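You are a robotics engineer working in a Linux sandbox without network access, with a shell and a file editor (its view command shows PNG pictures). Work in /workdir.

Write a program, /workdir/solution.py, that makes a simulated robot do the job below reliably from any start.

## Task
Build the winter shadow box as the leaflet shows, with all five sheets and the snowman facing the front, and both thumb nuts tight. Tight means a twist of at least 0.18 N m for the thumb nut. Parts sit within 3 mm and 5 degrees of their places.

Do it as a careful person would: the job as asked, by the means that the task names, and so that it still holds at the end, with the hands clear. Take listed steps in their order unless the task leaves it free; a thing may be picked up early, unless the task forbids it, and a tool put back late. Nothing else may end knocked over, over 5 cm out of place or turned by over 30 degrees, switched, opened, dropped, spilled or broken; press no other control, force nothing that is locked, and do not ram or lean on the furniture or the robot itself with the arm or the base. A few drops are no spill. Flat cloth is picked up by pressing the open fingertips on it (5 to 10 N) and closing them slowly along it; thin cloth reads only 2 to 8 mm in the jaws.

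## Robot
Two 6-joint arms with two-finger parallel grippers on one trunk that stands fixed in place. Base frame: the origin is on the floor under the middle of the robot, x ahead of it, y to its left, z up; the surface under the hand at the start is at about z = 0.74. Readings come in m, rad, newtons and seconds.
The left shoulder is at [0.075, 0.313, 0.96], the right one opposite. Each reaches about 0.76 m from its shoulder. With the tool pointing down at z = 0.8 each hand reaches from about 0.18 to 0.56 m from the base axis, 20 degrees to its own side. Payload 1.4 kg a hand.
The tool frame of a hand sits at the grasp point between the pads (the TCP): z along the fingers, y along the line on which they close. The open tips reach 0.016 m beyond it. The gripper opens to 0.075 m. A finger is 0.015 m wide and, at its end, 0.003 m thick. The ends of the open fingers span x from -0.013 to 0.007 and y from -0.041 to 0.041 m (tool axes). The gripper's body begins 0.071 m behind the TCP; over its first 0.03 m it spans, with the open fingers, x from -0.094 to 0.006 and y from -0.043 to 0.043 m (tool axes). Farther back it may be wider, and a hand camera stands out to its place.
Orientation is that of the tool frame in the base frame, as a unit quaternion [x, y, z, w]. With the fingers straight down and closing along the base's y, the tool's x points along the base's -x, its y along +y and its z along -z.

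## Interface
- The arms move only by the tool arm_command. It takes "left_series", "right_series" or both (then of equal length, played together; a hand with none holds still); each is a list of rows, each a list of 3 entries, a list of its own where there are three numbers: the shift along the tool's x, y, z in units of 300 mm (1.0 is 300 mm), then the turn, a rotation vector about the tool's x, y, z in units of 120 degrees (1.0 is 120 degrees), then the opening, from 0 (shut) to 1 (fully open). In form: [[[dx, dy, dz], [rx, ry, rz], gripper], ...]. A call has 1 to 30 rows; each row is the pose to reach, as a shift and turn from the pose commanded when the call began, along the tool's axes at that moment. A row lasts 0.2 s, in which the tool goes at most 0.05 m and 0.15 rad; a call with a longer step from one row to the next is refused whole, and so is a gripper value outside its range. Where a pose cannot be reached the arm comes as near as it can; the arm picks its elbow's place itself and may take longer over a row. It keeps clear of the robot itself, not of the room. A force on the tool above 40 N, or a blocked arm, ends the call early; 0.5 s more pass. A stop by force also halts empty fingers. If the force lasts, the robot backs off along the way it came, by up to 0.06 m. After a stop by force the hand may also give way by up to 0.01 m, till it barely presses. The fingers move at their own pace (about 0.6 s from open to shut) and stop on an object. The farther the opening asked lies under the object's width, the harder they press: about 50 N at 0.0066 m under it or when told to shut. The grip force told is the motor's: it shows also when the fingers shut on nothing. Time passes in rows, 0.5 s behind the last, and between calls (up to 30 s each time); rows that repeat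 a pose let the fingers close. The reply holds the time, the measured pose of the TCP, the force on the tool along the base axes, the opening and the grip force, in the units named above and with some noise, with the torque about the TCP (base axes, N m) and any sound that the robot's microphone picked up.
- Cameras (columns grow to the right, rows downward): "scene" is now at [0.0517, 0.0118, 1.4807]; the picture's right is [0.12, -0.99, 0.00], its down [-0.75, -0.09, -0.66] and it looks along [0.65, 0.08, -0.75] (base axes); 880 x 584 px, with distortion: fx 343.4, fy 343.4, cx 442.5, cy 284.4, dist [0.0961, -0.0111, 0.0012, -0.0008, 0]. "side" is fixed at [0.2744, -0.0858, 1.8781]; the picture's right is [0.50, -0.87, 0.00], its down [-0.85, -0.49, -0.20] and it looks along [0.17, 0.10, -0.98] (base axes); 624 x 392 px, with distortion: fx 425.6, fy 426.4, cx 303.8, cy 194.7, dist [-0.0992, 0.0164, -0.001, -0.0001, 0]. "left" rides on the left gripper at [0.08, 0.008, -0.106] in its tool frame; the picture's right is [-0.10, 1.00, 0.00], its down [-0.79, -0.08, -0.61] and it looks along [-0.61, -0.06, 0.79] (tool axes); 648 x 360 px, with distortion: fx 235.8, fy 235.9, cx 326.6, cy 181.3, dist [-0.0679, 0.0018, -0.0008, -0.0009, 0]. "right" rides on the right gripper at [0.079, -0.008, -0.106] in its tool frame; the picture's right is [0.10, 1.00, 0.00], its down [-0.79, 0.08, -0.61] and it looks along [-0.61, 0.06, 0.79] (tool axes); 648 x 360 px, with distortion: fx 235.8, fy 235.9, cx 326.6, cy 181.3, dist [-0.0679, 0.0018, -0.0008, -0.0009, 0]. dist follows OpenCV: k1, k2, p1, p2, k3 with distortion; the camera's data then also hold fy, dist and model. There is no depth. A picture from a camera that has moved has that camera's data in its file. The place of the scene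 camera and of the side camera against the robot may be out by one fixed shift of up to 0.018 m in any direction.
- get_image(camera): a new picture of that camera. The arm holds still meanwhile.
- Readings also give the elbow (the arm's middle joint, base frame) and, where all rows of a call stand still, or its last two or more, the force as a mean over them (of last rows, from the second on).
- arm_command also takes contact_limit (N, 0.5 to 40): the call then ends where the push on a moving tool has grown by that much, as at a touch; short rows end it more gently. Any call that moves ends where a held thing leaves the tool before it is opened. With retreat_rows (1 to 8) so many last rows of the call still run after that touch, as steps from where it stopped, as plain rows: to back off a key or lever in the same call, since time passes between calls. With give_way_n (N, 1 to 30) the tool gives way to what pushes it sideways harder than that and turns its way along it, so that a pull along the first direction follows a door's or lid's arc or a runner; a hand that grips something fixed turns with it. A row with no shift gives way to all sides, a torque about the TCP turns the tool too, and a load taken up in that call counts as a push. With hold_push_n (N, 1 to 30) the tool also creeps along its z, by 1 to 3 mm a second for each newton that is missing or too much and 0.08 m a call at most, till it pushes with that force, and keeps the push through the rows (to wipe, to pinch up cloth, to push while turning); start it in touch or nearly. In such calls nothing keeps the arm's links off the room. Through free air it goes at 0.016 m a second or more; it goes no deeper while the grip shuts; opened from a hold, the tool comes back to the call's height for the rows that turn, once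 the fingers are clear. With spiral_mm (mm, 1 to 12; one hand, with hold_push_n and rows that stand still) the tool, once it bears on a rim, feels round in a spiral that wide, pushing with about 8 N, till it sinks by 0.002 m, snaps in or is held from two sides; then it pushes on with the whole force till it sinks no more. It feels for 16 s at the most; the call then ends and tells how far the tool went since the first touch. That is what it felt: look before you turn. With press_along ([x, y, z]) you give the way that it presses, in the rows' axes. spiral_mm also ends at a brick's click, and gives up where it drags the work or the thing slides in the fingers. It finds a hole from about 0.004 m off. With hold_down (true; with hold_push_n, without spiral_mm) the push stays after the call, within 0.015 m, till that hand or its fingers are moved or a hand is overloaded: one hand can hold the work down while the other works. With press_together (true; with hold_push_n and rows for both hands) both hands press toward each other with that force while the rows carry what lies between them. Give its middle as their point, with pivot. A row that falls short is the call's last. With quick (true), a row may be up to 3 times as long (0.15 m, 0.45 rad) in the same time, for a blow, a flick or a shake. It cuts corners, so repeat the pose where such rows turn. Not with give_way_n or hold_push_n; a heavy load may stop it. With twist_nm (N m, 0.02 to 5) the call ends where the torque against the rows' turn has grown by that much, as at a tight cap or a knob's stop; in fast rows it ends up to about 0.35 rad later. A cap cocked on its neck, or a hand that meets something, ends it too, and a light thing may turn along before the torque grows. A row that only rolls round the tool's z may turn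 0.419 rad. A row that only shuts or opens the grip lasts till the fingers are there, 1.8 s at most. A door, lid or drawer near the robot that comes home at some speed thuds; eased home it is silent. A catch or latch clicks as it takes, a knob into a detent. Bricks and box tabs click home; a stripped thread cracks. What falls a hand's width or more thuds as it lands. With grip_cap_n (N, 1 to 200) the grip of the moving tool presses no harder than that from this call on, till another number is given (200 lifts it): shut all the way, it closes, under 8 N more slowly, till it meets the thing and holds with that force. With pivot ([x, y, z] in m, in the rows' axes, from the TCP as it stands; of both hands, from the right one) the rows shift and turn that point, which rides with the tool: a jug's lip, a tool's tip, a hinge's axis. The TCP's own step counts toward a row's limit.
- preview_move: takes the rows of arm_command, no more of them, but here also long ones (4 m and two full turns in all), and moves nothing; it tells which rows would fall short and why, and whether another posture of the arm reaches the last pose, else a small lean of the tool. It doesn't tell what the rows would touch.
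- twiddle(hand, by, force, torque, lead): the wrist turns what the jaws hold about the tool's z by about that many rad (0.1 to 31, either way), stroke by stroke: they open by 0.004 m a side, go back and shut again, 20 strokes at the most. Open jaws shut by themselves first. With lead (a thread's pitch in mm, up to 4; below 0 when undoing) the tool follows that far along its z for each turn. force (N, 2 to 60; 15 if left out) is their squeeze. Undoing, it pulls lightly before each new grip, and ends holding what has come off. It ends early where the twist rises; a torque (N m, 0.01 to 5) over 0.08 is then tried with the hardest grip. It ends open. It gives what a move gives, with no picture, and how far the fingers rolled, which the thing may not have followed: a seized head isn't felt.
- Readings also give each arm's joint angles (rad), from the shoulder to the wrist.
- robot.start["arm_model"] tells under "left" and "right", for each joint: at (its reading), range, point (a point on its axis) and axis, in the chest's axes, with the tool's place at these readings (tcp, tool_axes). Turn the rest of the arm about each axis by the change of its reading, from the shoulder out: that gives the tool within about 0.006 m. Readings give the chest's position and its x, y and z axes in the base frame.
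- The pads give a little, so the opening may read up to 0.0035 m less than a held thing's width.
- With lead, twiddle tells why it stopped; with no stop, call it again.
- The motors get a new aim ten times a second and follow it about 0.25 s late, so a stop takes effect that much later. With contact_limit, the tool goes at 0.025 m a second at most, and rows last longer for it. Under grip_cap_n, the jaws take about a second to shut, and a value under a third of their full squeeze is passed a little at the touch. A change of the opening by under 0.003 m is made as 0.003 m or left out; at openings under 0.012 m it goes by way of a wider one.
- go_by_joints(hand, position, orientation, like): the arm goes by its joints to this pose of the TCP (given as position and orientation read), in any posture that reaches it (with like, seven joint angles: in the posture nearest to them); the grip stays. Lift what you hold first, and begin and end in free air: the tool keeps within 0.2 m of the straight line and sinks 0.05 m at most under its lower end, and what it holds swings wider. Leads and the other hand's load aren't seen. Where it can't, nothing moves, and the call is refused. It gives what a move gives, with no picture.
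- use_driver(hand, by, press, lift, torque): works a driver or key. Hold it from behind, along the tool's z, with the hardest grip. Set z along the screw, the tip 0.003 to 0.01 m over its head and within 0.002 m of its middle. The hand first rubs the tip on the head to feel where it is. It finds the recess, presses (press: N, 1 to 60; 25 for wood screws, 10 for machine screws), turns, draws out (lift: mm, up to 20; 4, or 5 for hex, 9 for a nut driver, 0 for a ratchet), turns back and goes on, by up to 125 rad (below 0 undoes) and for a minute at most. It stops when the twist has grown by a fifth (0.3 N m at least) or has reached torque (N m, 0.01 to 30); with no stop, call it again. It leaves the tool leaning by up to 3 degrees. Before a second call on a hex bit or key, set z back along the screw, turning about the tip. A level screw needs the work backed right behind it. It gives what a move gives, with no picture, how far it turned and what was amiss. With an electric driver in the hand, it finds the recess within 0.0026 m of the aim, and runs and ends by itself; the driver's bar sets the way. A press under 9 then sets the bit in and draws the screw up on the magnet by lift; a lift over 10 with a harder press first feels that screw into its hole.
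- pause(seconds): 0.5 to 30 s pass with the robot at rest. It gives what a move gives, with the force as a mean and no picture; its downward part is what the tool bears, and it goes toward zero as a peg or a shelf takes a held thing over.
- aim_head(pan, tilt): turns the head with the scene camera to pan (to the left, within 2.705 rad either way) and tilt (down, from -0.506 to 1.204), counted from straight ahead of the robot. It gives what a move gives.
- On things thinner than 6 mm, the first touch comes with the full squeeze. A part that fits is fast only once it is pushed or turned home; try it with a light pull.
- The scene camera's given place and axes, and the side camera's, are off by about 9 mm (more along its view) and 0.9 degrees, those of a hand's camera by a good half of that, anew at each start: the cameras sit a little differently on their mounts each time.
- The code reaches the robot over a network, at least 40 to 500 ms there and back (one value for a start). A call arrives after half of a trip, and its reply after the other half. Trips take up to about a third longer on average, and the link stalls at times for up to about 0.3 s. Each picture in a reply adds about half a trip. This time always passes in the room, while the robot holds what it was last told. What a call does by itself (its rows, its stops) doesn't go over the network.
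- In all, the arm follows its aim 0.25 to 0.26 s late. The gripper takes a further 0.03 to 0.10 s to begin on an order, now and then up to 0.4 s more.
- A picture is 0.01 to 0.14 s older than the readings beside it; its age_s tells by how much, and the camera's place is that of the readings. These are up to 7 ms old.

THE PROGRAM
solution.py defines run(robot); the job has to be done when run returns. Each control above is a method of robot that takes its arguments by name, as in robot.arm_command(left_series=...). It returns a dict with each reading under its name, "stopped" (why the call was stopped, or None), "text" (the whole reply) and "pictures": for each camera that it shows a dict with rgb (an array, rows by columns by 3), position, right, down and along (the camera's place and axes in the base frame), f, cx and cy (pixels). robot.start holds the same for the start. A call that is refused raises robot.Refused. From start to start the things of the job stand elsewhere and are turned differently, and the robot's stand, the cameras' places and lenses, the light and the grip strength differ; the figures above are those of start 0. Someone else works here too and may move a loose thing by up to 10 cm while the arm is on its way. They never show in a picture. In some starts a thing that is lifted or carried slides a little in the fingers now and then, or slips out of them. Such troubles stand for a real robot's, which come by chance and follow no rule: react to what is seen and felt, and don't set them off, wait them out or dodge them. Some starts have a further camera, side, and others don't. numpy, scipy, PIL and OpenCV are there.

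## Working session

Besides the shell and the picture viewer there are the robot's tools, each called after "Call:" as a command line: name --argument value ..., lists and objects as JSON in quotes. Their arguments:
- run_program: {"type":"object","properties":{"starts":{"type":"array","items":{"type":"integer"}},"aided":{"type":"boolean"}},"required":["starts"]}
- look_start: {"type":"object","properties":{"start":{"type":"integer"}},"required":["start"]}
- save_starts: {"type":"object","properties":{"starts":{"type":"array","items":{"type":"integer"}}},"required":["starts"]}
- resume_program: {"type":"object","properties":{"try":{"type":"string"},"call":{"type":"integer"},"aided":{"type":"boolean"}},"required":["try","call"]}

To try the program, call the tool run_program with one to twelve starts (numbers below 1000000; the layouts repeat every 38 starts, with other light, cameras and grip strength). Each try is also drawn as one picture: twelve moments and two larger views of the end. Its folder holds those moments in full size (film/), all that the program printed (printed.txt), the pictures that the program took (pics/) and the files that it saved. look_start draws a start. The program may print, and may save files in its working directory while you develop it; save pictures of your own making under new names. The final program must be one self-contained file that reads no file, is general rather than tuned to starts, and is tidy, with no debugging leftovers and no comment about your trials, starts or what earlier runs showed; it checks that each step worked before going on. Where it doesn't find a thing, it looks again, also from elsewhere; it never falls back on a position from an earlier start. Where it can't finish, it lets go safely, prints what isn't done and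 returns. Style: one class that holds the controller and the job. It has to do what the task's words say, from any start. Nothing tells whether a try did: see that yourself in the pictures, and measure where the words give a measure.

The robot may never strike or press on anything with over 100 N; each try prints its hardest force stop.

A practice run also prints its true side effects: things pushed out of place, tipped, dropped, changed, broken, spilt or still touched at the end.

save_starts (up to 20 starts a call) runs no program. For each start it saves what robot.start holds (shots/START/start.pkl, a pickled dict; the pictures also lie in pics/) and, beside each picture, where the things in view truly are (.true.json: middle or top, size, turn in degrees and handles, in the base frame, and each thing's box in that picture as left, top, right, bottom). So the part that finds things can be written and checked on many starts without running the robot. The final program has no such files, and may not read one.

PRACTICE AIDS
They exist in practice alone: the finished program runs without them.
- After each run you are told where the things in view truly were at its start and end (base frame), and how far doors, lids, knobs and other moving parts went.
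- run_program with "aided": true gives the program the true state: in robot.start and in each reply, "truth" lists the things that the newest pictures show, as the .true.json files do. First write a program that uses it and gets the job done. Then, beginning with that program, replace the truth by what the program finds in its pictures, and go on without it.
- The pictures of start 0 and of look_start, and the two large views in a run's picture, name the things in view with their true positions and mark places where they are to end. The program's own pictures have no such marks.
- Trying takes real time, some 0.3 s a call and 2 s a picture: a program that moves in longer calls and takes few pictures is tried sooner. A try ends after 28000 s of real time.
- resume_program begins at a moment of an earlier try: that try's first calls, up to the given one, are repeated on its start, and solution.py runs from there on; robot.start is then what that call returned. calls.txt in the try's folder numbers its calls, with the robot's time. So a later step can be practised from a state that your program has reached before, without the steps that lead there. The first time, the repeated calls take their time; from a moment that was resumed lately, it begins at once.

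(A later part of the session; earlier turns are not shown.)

View /workdir/v/a.png

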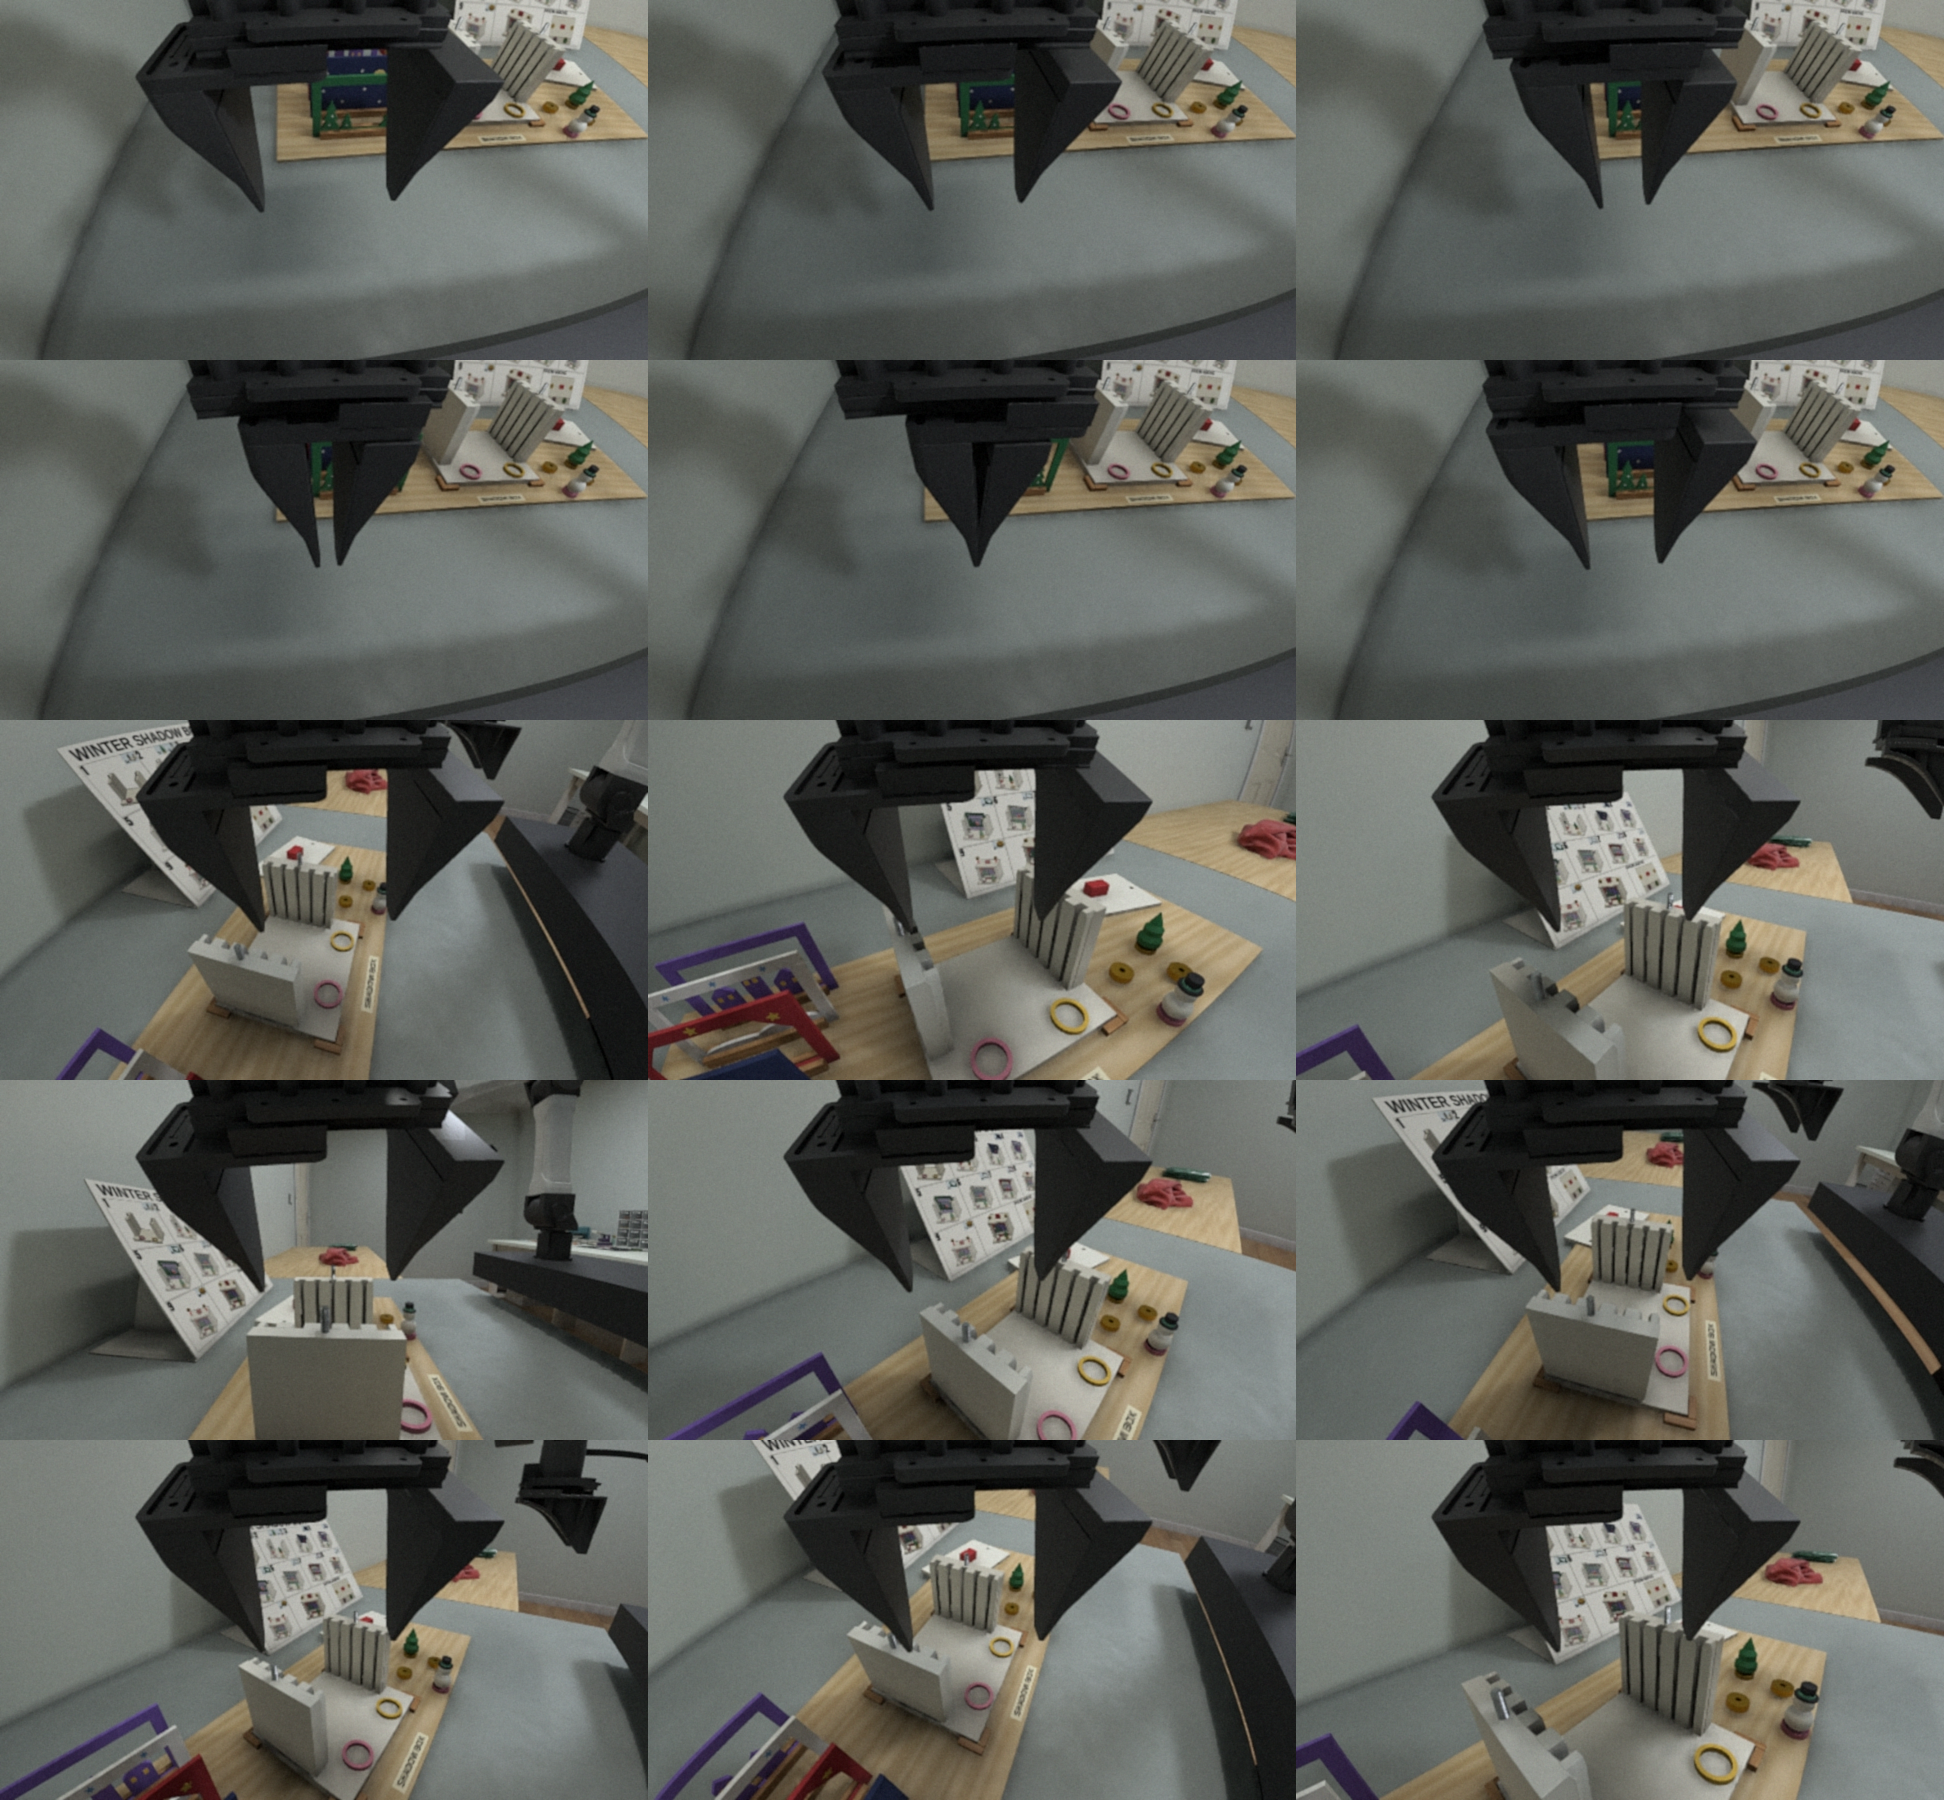

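View /workdir/v/b.png

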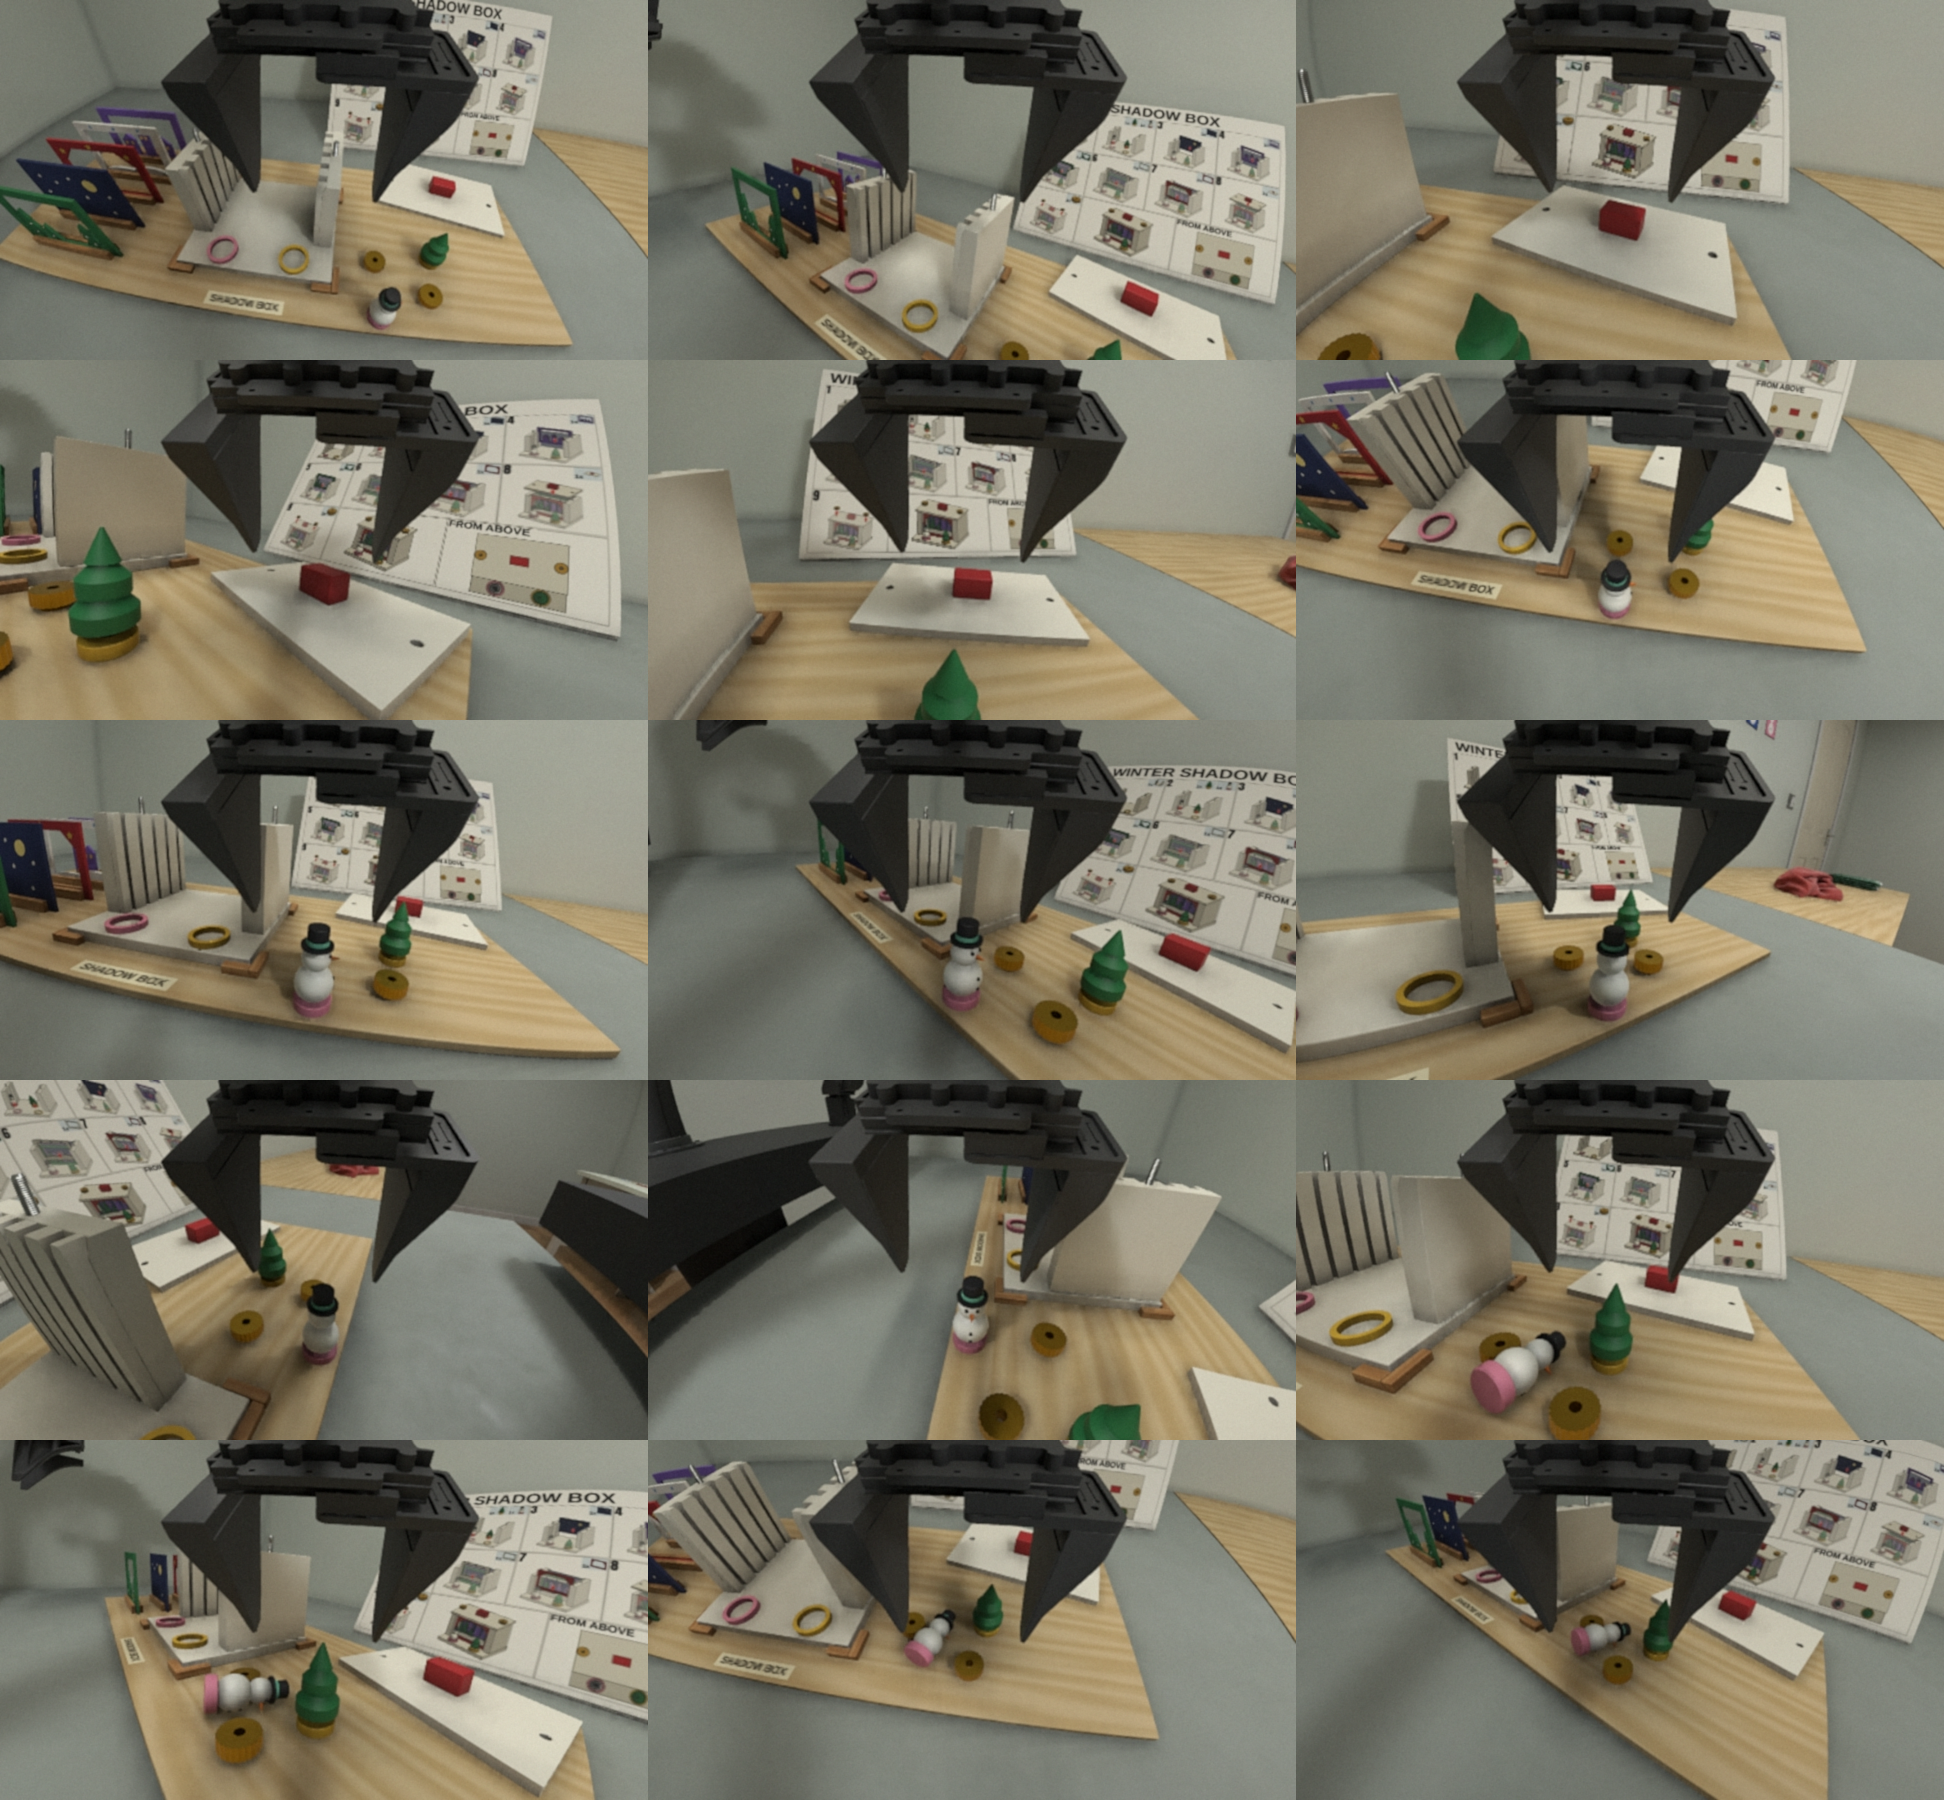

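```bash
cd /workdir && ls && cat common.py && cat k2.py && cat c2.py
```

```text
base.py
c2.py
common.py
e1.py
e2.py
e3.py
e4.py
e5.py
k2.py
kin.py
pics
reach.py
runs
shots
solution.py
start0
sum.py
v
import pickle, json, numpy as np, cv2
def K(p): return np.array([[p['f'],0,p['cx']],[0,p.get('fy',p['f']),p['cy']],[0,0,1.]])
def Rc(p): return np.array([p['right'],p['down'],p['along']],float)
def proj(p,X):
    X=np.asarray(X,float); c=(X-np.asarray(p['position']))@Rc(p).T
    x=c[...,0]/c[...,2]; y=c[...,1]/c[...,2]; r2=x*x+y*y
    k1,k2,p1,p2,k3=p['dist']; d=1+r2*(k1+r2*(k2+r2*k3))
    xd=x*d+2*p1*x*y+p2*(r2+2*x*x); yd=y*d+p1*(r2+2*y*y)+2*p2*x*y
    return np.stack([p['f']*xd+p['cx'],p['fy']*yd+p['cy']],-1)
def ortho(p,x0,x1,y0,y1,z,res):
    xs=np.arange(x1,x0,-res); ys=np.arange(y1,y0,-res)
    X=np.stack(np.broadcast_arrays(xs[:,None],ys[None,:],z),-1)
    uv=proj(p,X).astype(np.float32)
    return cv2.remap(p['rgb'],uv[...,0],uv[...,1],cv2.INTER_CUBIC)
def start(i): return pickle.load(open(f'/workdir/shots/{i}/start.pkl','rb'))
def truth(i,c='scene'): return json.load(open(f'/workdir/shots/{i}/pics/000_{c}.true.json'))['things']
def grid(ims,n):
    h=max(i.shape[0] for i in ims); w=max(i.shape[1] for i in ims)
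    ims=[cv2.copyMakeBorder(i,0,h-i.shape[0],0,w-i.shape[1],cv2.BORDER_CONSTANT) for i in ims]
    while len(ims)%n: ims.append(np.zeros_like(ims[0]))
    return np.vstack([np.hstack(ims[j:j+n]) for j in range(0,len(ims),n)])
def save(name,rgb): cv2.imwrite('/workdir/v/'+name+'.png',np.ascontiguousarray(rgb[...,::-1]))
import math
import numpy as np
from scipy.spatial.transform import Rotation as Rot

SIDE = {"left": 1.0, "right": -1.0}
UPPER, FORE, ELBOW_SET, LINK, HAND, CRANK = 0.264, 0.2523, 0.2402, 0.0739, 0.1663, 0.0445
Q_LOW = np.array([-2.58, -1.53, 0.30, -1.535, 0.04, -2.059])
Q_HIGH = np.array([3.0, 2.059, 3.05, 1.535, 3.10, 2.059])

def rotv(v): return Rot.from_rotvec(v).as_matrix()
def logm(R): return Rot.from_matrix(R).as_rotvec()
def rx(a):
    c, s = math.cos(a), math.sin(a); return np.array([[1, 0, 0], [0, c, -s], [0, s, c]])
def ry(a):
    c, s = math.cos(a), math.sin(a); return np.array([[c, 0, s], [0, 1, 0], [-s, 0, c]])
def rz(a):
    c, s = math.cos(a), math.sin(a); return np.array([[c, -s, 0], [s, c, 0], [0, 0, 1]])
def pose(p=(0, 0, 0), R=None):
    T = np.eye(4); T[:3, 3] = p
    if R is not None: T[:3, :3] = R
    return T
def inv(T): return pose(-T[:3, :3].T @ T[:3, 3], T[:3, :3].T)
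def aim(yaw=0.0, pitch=0.0, roll=0.0):
    return rz(math.radians(yaw)) @ ry(math.pi - math.radians(pitch)) @ rx(math.radians(roll))

def forward(hand, q):
    s = SIDE[hand]
    A = rz(-s * q[0]); a1, a2, a3 = q[1], q[1] + q[2] - ELBOW_SET, q[1] + q[2] + q[3]
    r = 0.0204 + UPPER * math.sin(a1) + FORE * math.sin(a2) + LINK * math.sin(a3)
    z = UPPER * math.cos(a1) + FORE * math.cos(a2) + LINK * math.cos(a3)
    R = A @ ry(a3) @ rx(-s * (q[4] - math.pi / 2)) @ rz(-s * q[5])
    return pose(np.array([0.06, 0.3 * s, 0.96]) + A @ [r, 0, z] + R @ [CRANK, 0, HAND], R)

def inverse(hand, T):
    s = SIDE[hand]; R = T[:3, :3]
    w = T[:3, 3] - R @ [CRANK, 0, HAND] - [0.06, 0.3 * s, 0.96]
    phi = math.atan2(w[1], w[0]); M = rz(-phi) @ R
    a3 = math.atan2(-M[0, 2], -M[2, 2]) + math.pi
    r = math.hypot(w[0], w[1]) - 0.0204 - LINK * math.sin(a3); z = w[2] - LINK * math.cos(a3)
    c = (r * r + z * z - UPPER ** 2 - FORE ** 2) / (2 * UPPER * FORE)
    e = math.acos(max(-1.0, min(1.0, c)))
    q1 = math.atan2(r, z) - math.atan2(FORE * math.sin(e), UPPER + FORE * math.cos(e))
    q2 = e + ELBOW_SET - max(0.0, c - 1.0)
    return np.array([-s * phi, q1, q2, a3 - q1 - q2, math.pi / 2 + s * math.asin(max(-1.0, min(1.0, M[1, 2]))), -s * math.atan2(M[1, 0], M[1, 1])])

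def slack(q): return float(min((q - Q_LOW).min(), (Q_HIGH - q).min()))
import pickle
JOINTS=[0,1,3,4,5,6]
UP=np.array([7,18,12,13,11,10])*1e-3; DN=np.array([7,25,15,13,11,10])*1e-3
class C:
    def __init__(s,robot):
        s.robot=robot; s.read=robot.start; s.rec=[]; s.log=[]
        s.sent={h:s.tcp(h) for h in SIDE}; s.goal=dict(s.sent); s.jaw={h:s.read[h+'_opening'] for h in SIDE}
    def tcp(s,h): return pose(s.read[h+'_position'],Rot.from_quat(s.read[h+'_orientation']).as_matrix())
    def q(s,h): return np.array(s.read[h+'_joint angles'])[JOINTS]
    def send(s,plans,**kw):
        args={}
        for h,Ts in plans.items():
            B=inv(s.sent[h]); rows=[]
            for T in Ts:
                D=B@T; rows.append([(D[:3,3]/0.3).tolist(),(logm(D[:3,:3])/math.radians(120)).tolist(),min(1.,s.jaw[h]/0.075)])
            args[h+'_series']=rows
        s.read=s.robot.arm_command(**args,**kw)
        extra=[l for l in s.read['text'].split('\n') if l.split(':')[0] not in s.read or len(l)>120]
        if extra: print('!!',extra)
        for h,Ts in plans.items(): s.sent[h]=Ts[-1]
    def line(s,h,T,step=0.03,turn=0.1,n=None):
        A=s.goal[h]; d=T[:3,3]-A[:3,3]; w=logm(A[:3,:3].T@T[:3,:3])
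        n=n or int(max(1,np.ceil(np.linalg.norm(d)/step),np.ceil(np.linalg.norm(w)/turn)))
        return [pose(A[:3,3]+d*k/n,A[:3,:3]@rotv(w*k/n)) for k in range(1,n+1)]
    def comp(s,h,Ts):
        q=s.q(h); out=[]; off=inverse(h,s.sent[h])-q
        for T in Ts:
            qn=inverse(h,T)
            if slack(qn)<0: print('unreachable',h,T[:3,3],qn*1000)
            d=qn-q; w=np.clip(np.abs(d)/0.002,0,1); off=off*(1-w)+w*np.where(d>0,UP,-DN); q=qn
            out.append(forward(h,np.clip(qn+off,Q_LOW,Q_HIGH)))
        return out
    def move(s,h,T,step=0.03,turn=0.1,hold=0,**kw):
        Ts=s.comp(h,s.line(h,T,step,turn)); Ts+=Ts[-1:]*hold; s.goal[h]=T
        for k in range(0,len(Ts),30): s.send({h:Ts[k:k+30]},**kw)
    def move2(s,TL,TR,n,**kw):
        s.send({h:s.comp(h,s.line(h,T,n=n)) for h,T in(('left',TL),('right',TR))},**kw); s.goal={'left':TL,'right':TR}
    def err(s,h):
        T=s.tcp(h);G=s.goal[h]; return np.r_[(T[:3,3]-G[:3,3])*1000,np.degrees(logm(T[:3,:3]@G[:3,:3].T))]
    def grip(s,h,w,**kw):
        s.jaw[h]=w; s.send({h:[s.sent[h]]*2},**kw)
    def pic(s,c,tag=''):
        r=s.robot.get_image(camera=c); s.rec.append((tag,c,r,s.read)); return r
    def truth(s,c,*names):
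        for t in s.pic(c)['truth']:
            if any(n in t['name'] for n in names): print('    ',t['name'],t['centre'],t['yaw'],t['tilt'])
    def dump(s): pickle.dump((s.robot.start,s.rec,s.log),open('rec.pkl','wb'))
    def view(s,h,X,yaw,pitch,dist,off=20):
        R=aim(yaw,pitch); d=R@np.array([-math.sin(math.radians(off)),0,math.cos(math.radians(off))])
        return pose(np.array(X)-dist*d-R@np.array([0.08,0.008*SIDE[h],-0.106]),R)
    def reach(s,h,T): return all(slack(inverse(h,t))>0.03 for t in s.line(h,T))
```

```bash
cd /workdir && cat e5.py && ls runs runs/008_start2 && cat shots/0/pics/000_scene.true.json
```

```text
def run(robot):
    c=C(robot); np.set_printoptions(precision=3,suppress=True,linewidth=200); rng=np.random.default_rng(0)
    tr={t['name']:np.array(t['centre']) for t in robot.start['truth']}
    f=tr['night sky sheet']+[0.031,-0.235,0]
    def go(h,T,tag):
        if not c.reach(h,T): print('skip',tag,T[:3,3]); return
        c.move(h,T,hold=1); c.pic(h,tag)
    for h in SIDE:
        c.move(h,pose([0.25,0.3*SIDE[h],0.9],aim(0,0)))
        for w in (0.075,0.05,0.025,0.01,0.0,0.04): c.grip(h,w); c.pic(h,'jaw')
        c.grip(h,0.075)
        c.move(h,pose([0.28,0.33*SIDE[h],0.97],aim(0,0)))
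    for h in SIDE:
        s=SIDE[h]; n=0
        while n<22:
            X=f+[rng.uniform(-.05,.05),rng.uniform(-.08,.08),0.02]
            T=c.view(h,X,-s*rng.uniform(-10,90),rng.uniform(0,60),rng.uniform(0.13,0.27),rng.uniform(15,30))
            cam=T@np.array([0.08,0,-0.106,1])
            if T[2,3]<0.915 or cam[2]<0.92 or not c.reach(h,T): continue
            go(h,T,'frame'); n+=1
        c.move(h,pose([0.4,0.25*s,0.97],aim(0,20)))
        if h=='left':
            for yaw,pitch,d in ((0,30,0.25),(0,50,0.22),(-30,30,0.22),(-60,20,0.2),(20,30,0.2)):
                T=c.view(h,tr['front arch sheet'],yaw,pitch,d)
                if T[2,3]>0.87: go(h,T,'rack')
        else:
            for nm,views in (('shadow box roof',((0,30,0.2),(30,45,0.18),(-20,35,0.22))),('wooden snowman figure',((0,0,0.17),(0,35,0.14),(40,35,0.14),(-40,35,0.14),(-80,20,0.15),(90,20,0.15))),('wooden fir figure',((0,35,0.14),(40,40,0.14))),('thumb nut',((0,0,0.2),(30,20,0.19)))):
                for yaw,pitch,d in views:
                    T=c.view(h,tr[nm],yaw,pitch,d,25)
                    if T[2,3]>0.823 or (nm[-4:]=='roof' and T[2,3]>0.8): go(h,T,nm)
                    else: T[2,3]=0.826; go(h,T,nm)
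        c.move(h,pose([0.28,0.33*s,0.97],aim(0,0)))
    c.pic('scene')
    c.dump()
runs:
003_start0
004_start0
005_start0
006_start0
007_start0
008_start19
008_start2

runs/008_start2:
calls.txt
film
film.png
pics
printed.txt
rec.pkl
solution.py
{"time_s": 0.0, "things": [{"name": "night sky sheet", "centre": [0.532, 0.273, 0.799], "size": [0.14, 0.004, 0.1], "yaw": -90.0, "tilt": 0, "foot_top_z": [0.749, 0.849], "box": [317, 294, 384, 325]}, {"name": "village sheet", "centre": [0.667, 0.273, 0.799], "size": [0.14, 0.004, 0.1], "yaw": -90.0, "tilt": 0, "foot_top_z": [0.749, 0.849], "box": [335, 254, 394, 284]}, {"name": "fir wood sheet", "centre": [0.487, 0.273, 0.799], "size": [0.14, 0.004, 0.1], "yaw": -90.0, "tilt": 0, "foot_top_z": [0.749, 0.849], "box": [310, 310, 380, 341]}, {"name": "snowdrift sheet", "centre": [0.622, 0.273, 0.799], "size": [0.14, 0.004, 0.1], "yaw": -90.0, "tilt": 0, "foot_top_z": [0.749, 0.849], "box": [329, 266, 391, 297]}, {"name": "front arch sheet", "centre": [0.577, 0.273, 0.799], "size": [0.14, 0.004, 0.1], "yaw": -90.0, "tilt": 0, "foot_top_z": [0.749, 0.849], "box": [324, 280, 388, 311]}, {"name": "shadow box roof", "centre": [0.635, -0.19, 0.764], "size": [0.184, 0.112, 0.03], "yaw": -90.0, "tilt": 0, "foot_top_z": [0.749, 0.779], "box": [503, 284, 581, 324]}, {"name": "wooden snowman figure", "centre": [0.534, -0.317, 0.778], "size": [0.026, 0.026, 0.059], "yaw": -35.0, "tilt": 0, "foot_top_z": [0.749, 0.808], "box": [592, 325, 611, 346]}, {"name": "wooden fir figure", "centre": [0.481, -0.225, 0.779], "size": [0.029, 0.029, 0.06], "yaw": 16.0, "tilt": 0, "foot_top_z": [0.749, 0.809], "box": [555, 343, 571, 362]}, {"name": "thumb nut", "centre": [0.517, -0.089, 0.755], "size": [0.026, 0.026, 0.013], "yaw": -142.0, "tilt": 0, "foot_top_z":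 [0.749, 0.762], "box": [496, 332, 507, 343]}, {"name": "thumb nut", "centre": [0.473, -0.147, 0.755], "size": [0.026, 0.026, 0.013], "yaw": -92.0, "tilt": 0, "foot_top_z": [0.749, 0.762], "box": [521, 349, 533, 361]}]}
```

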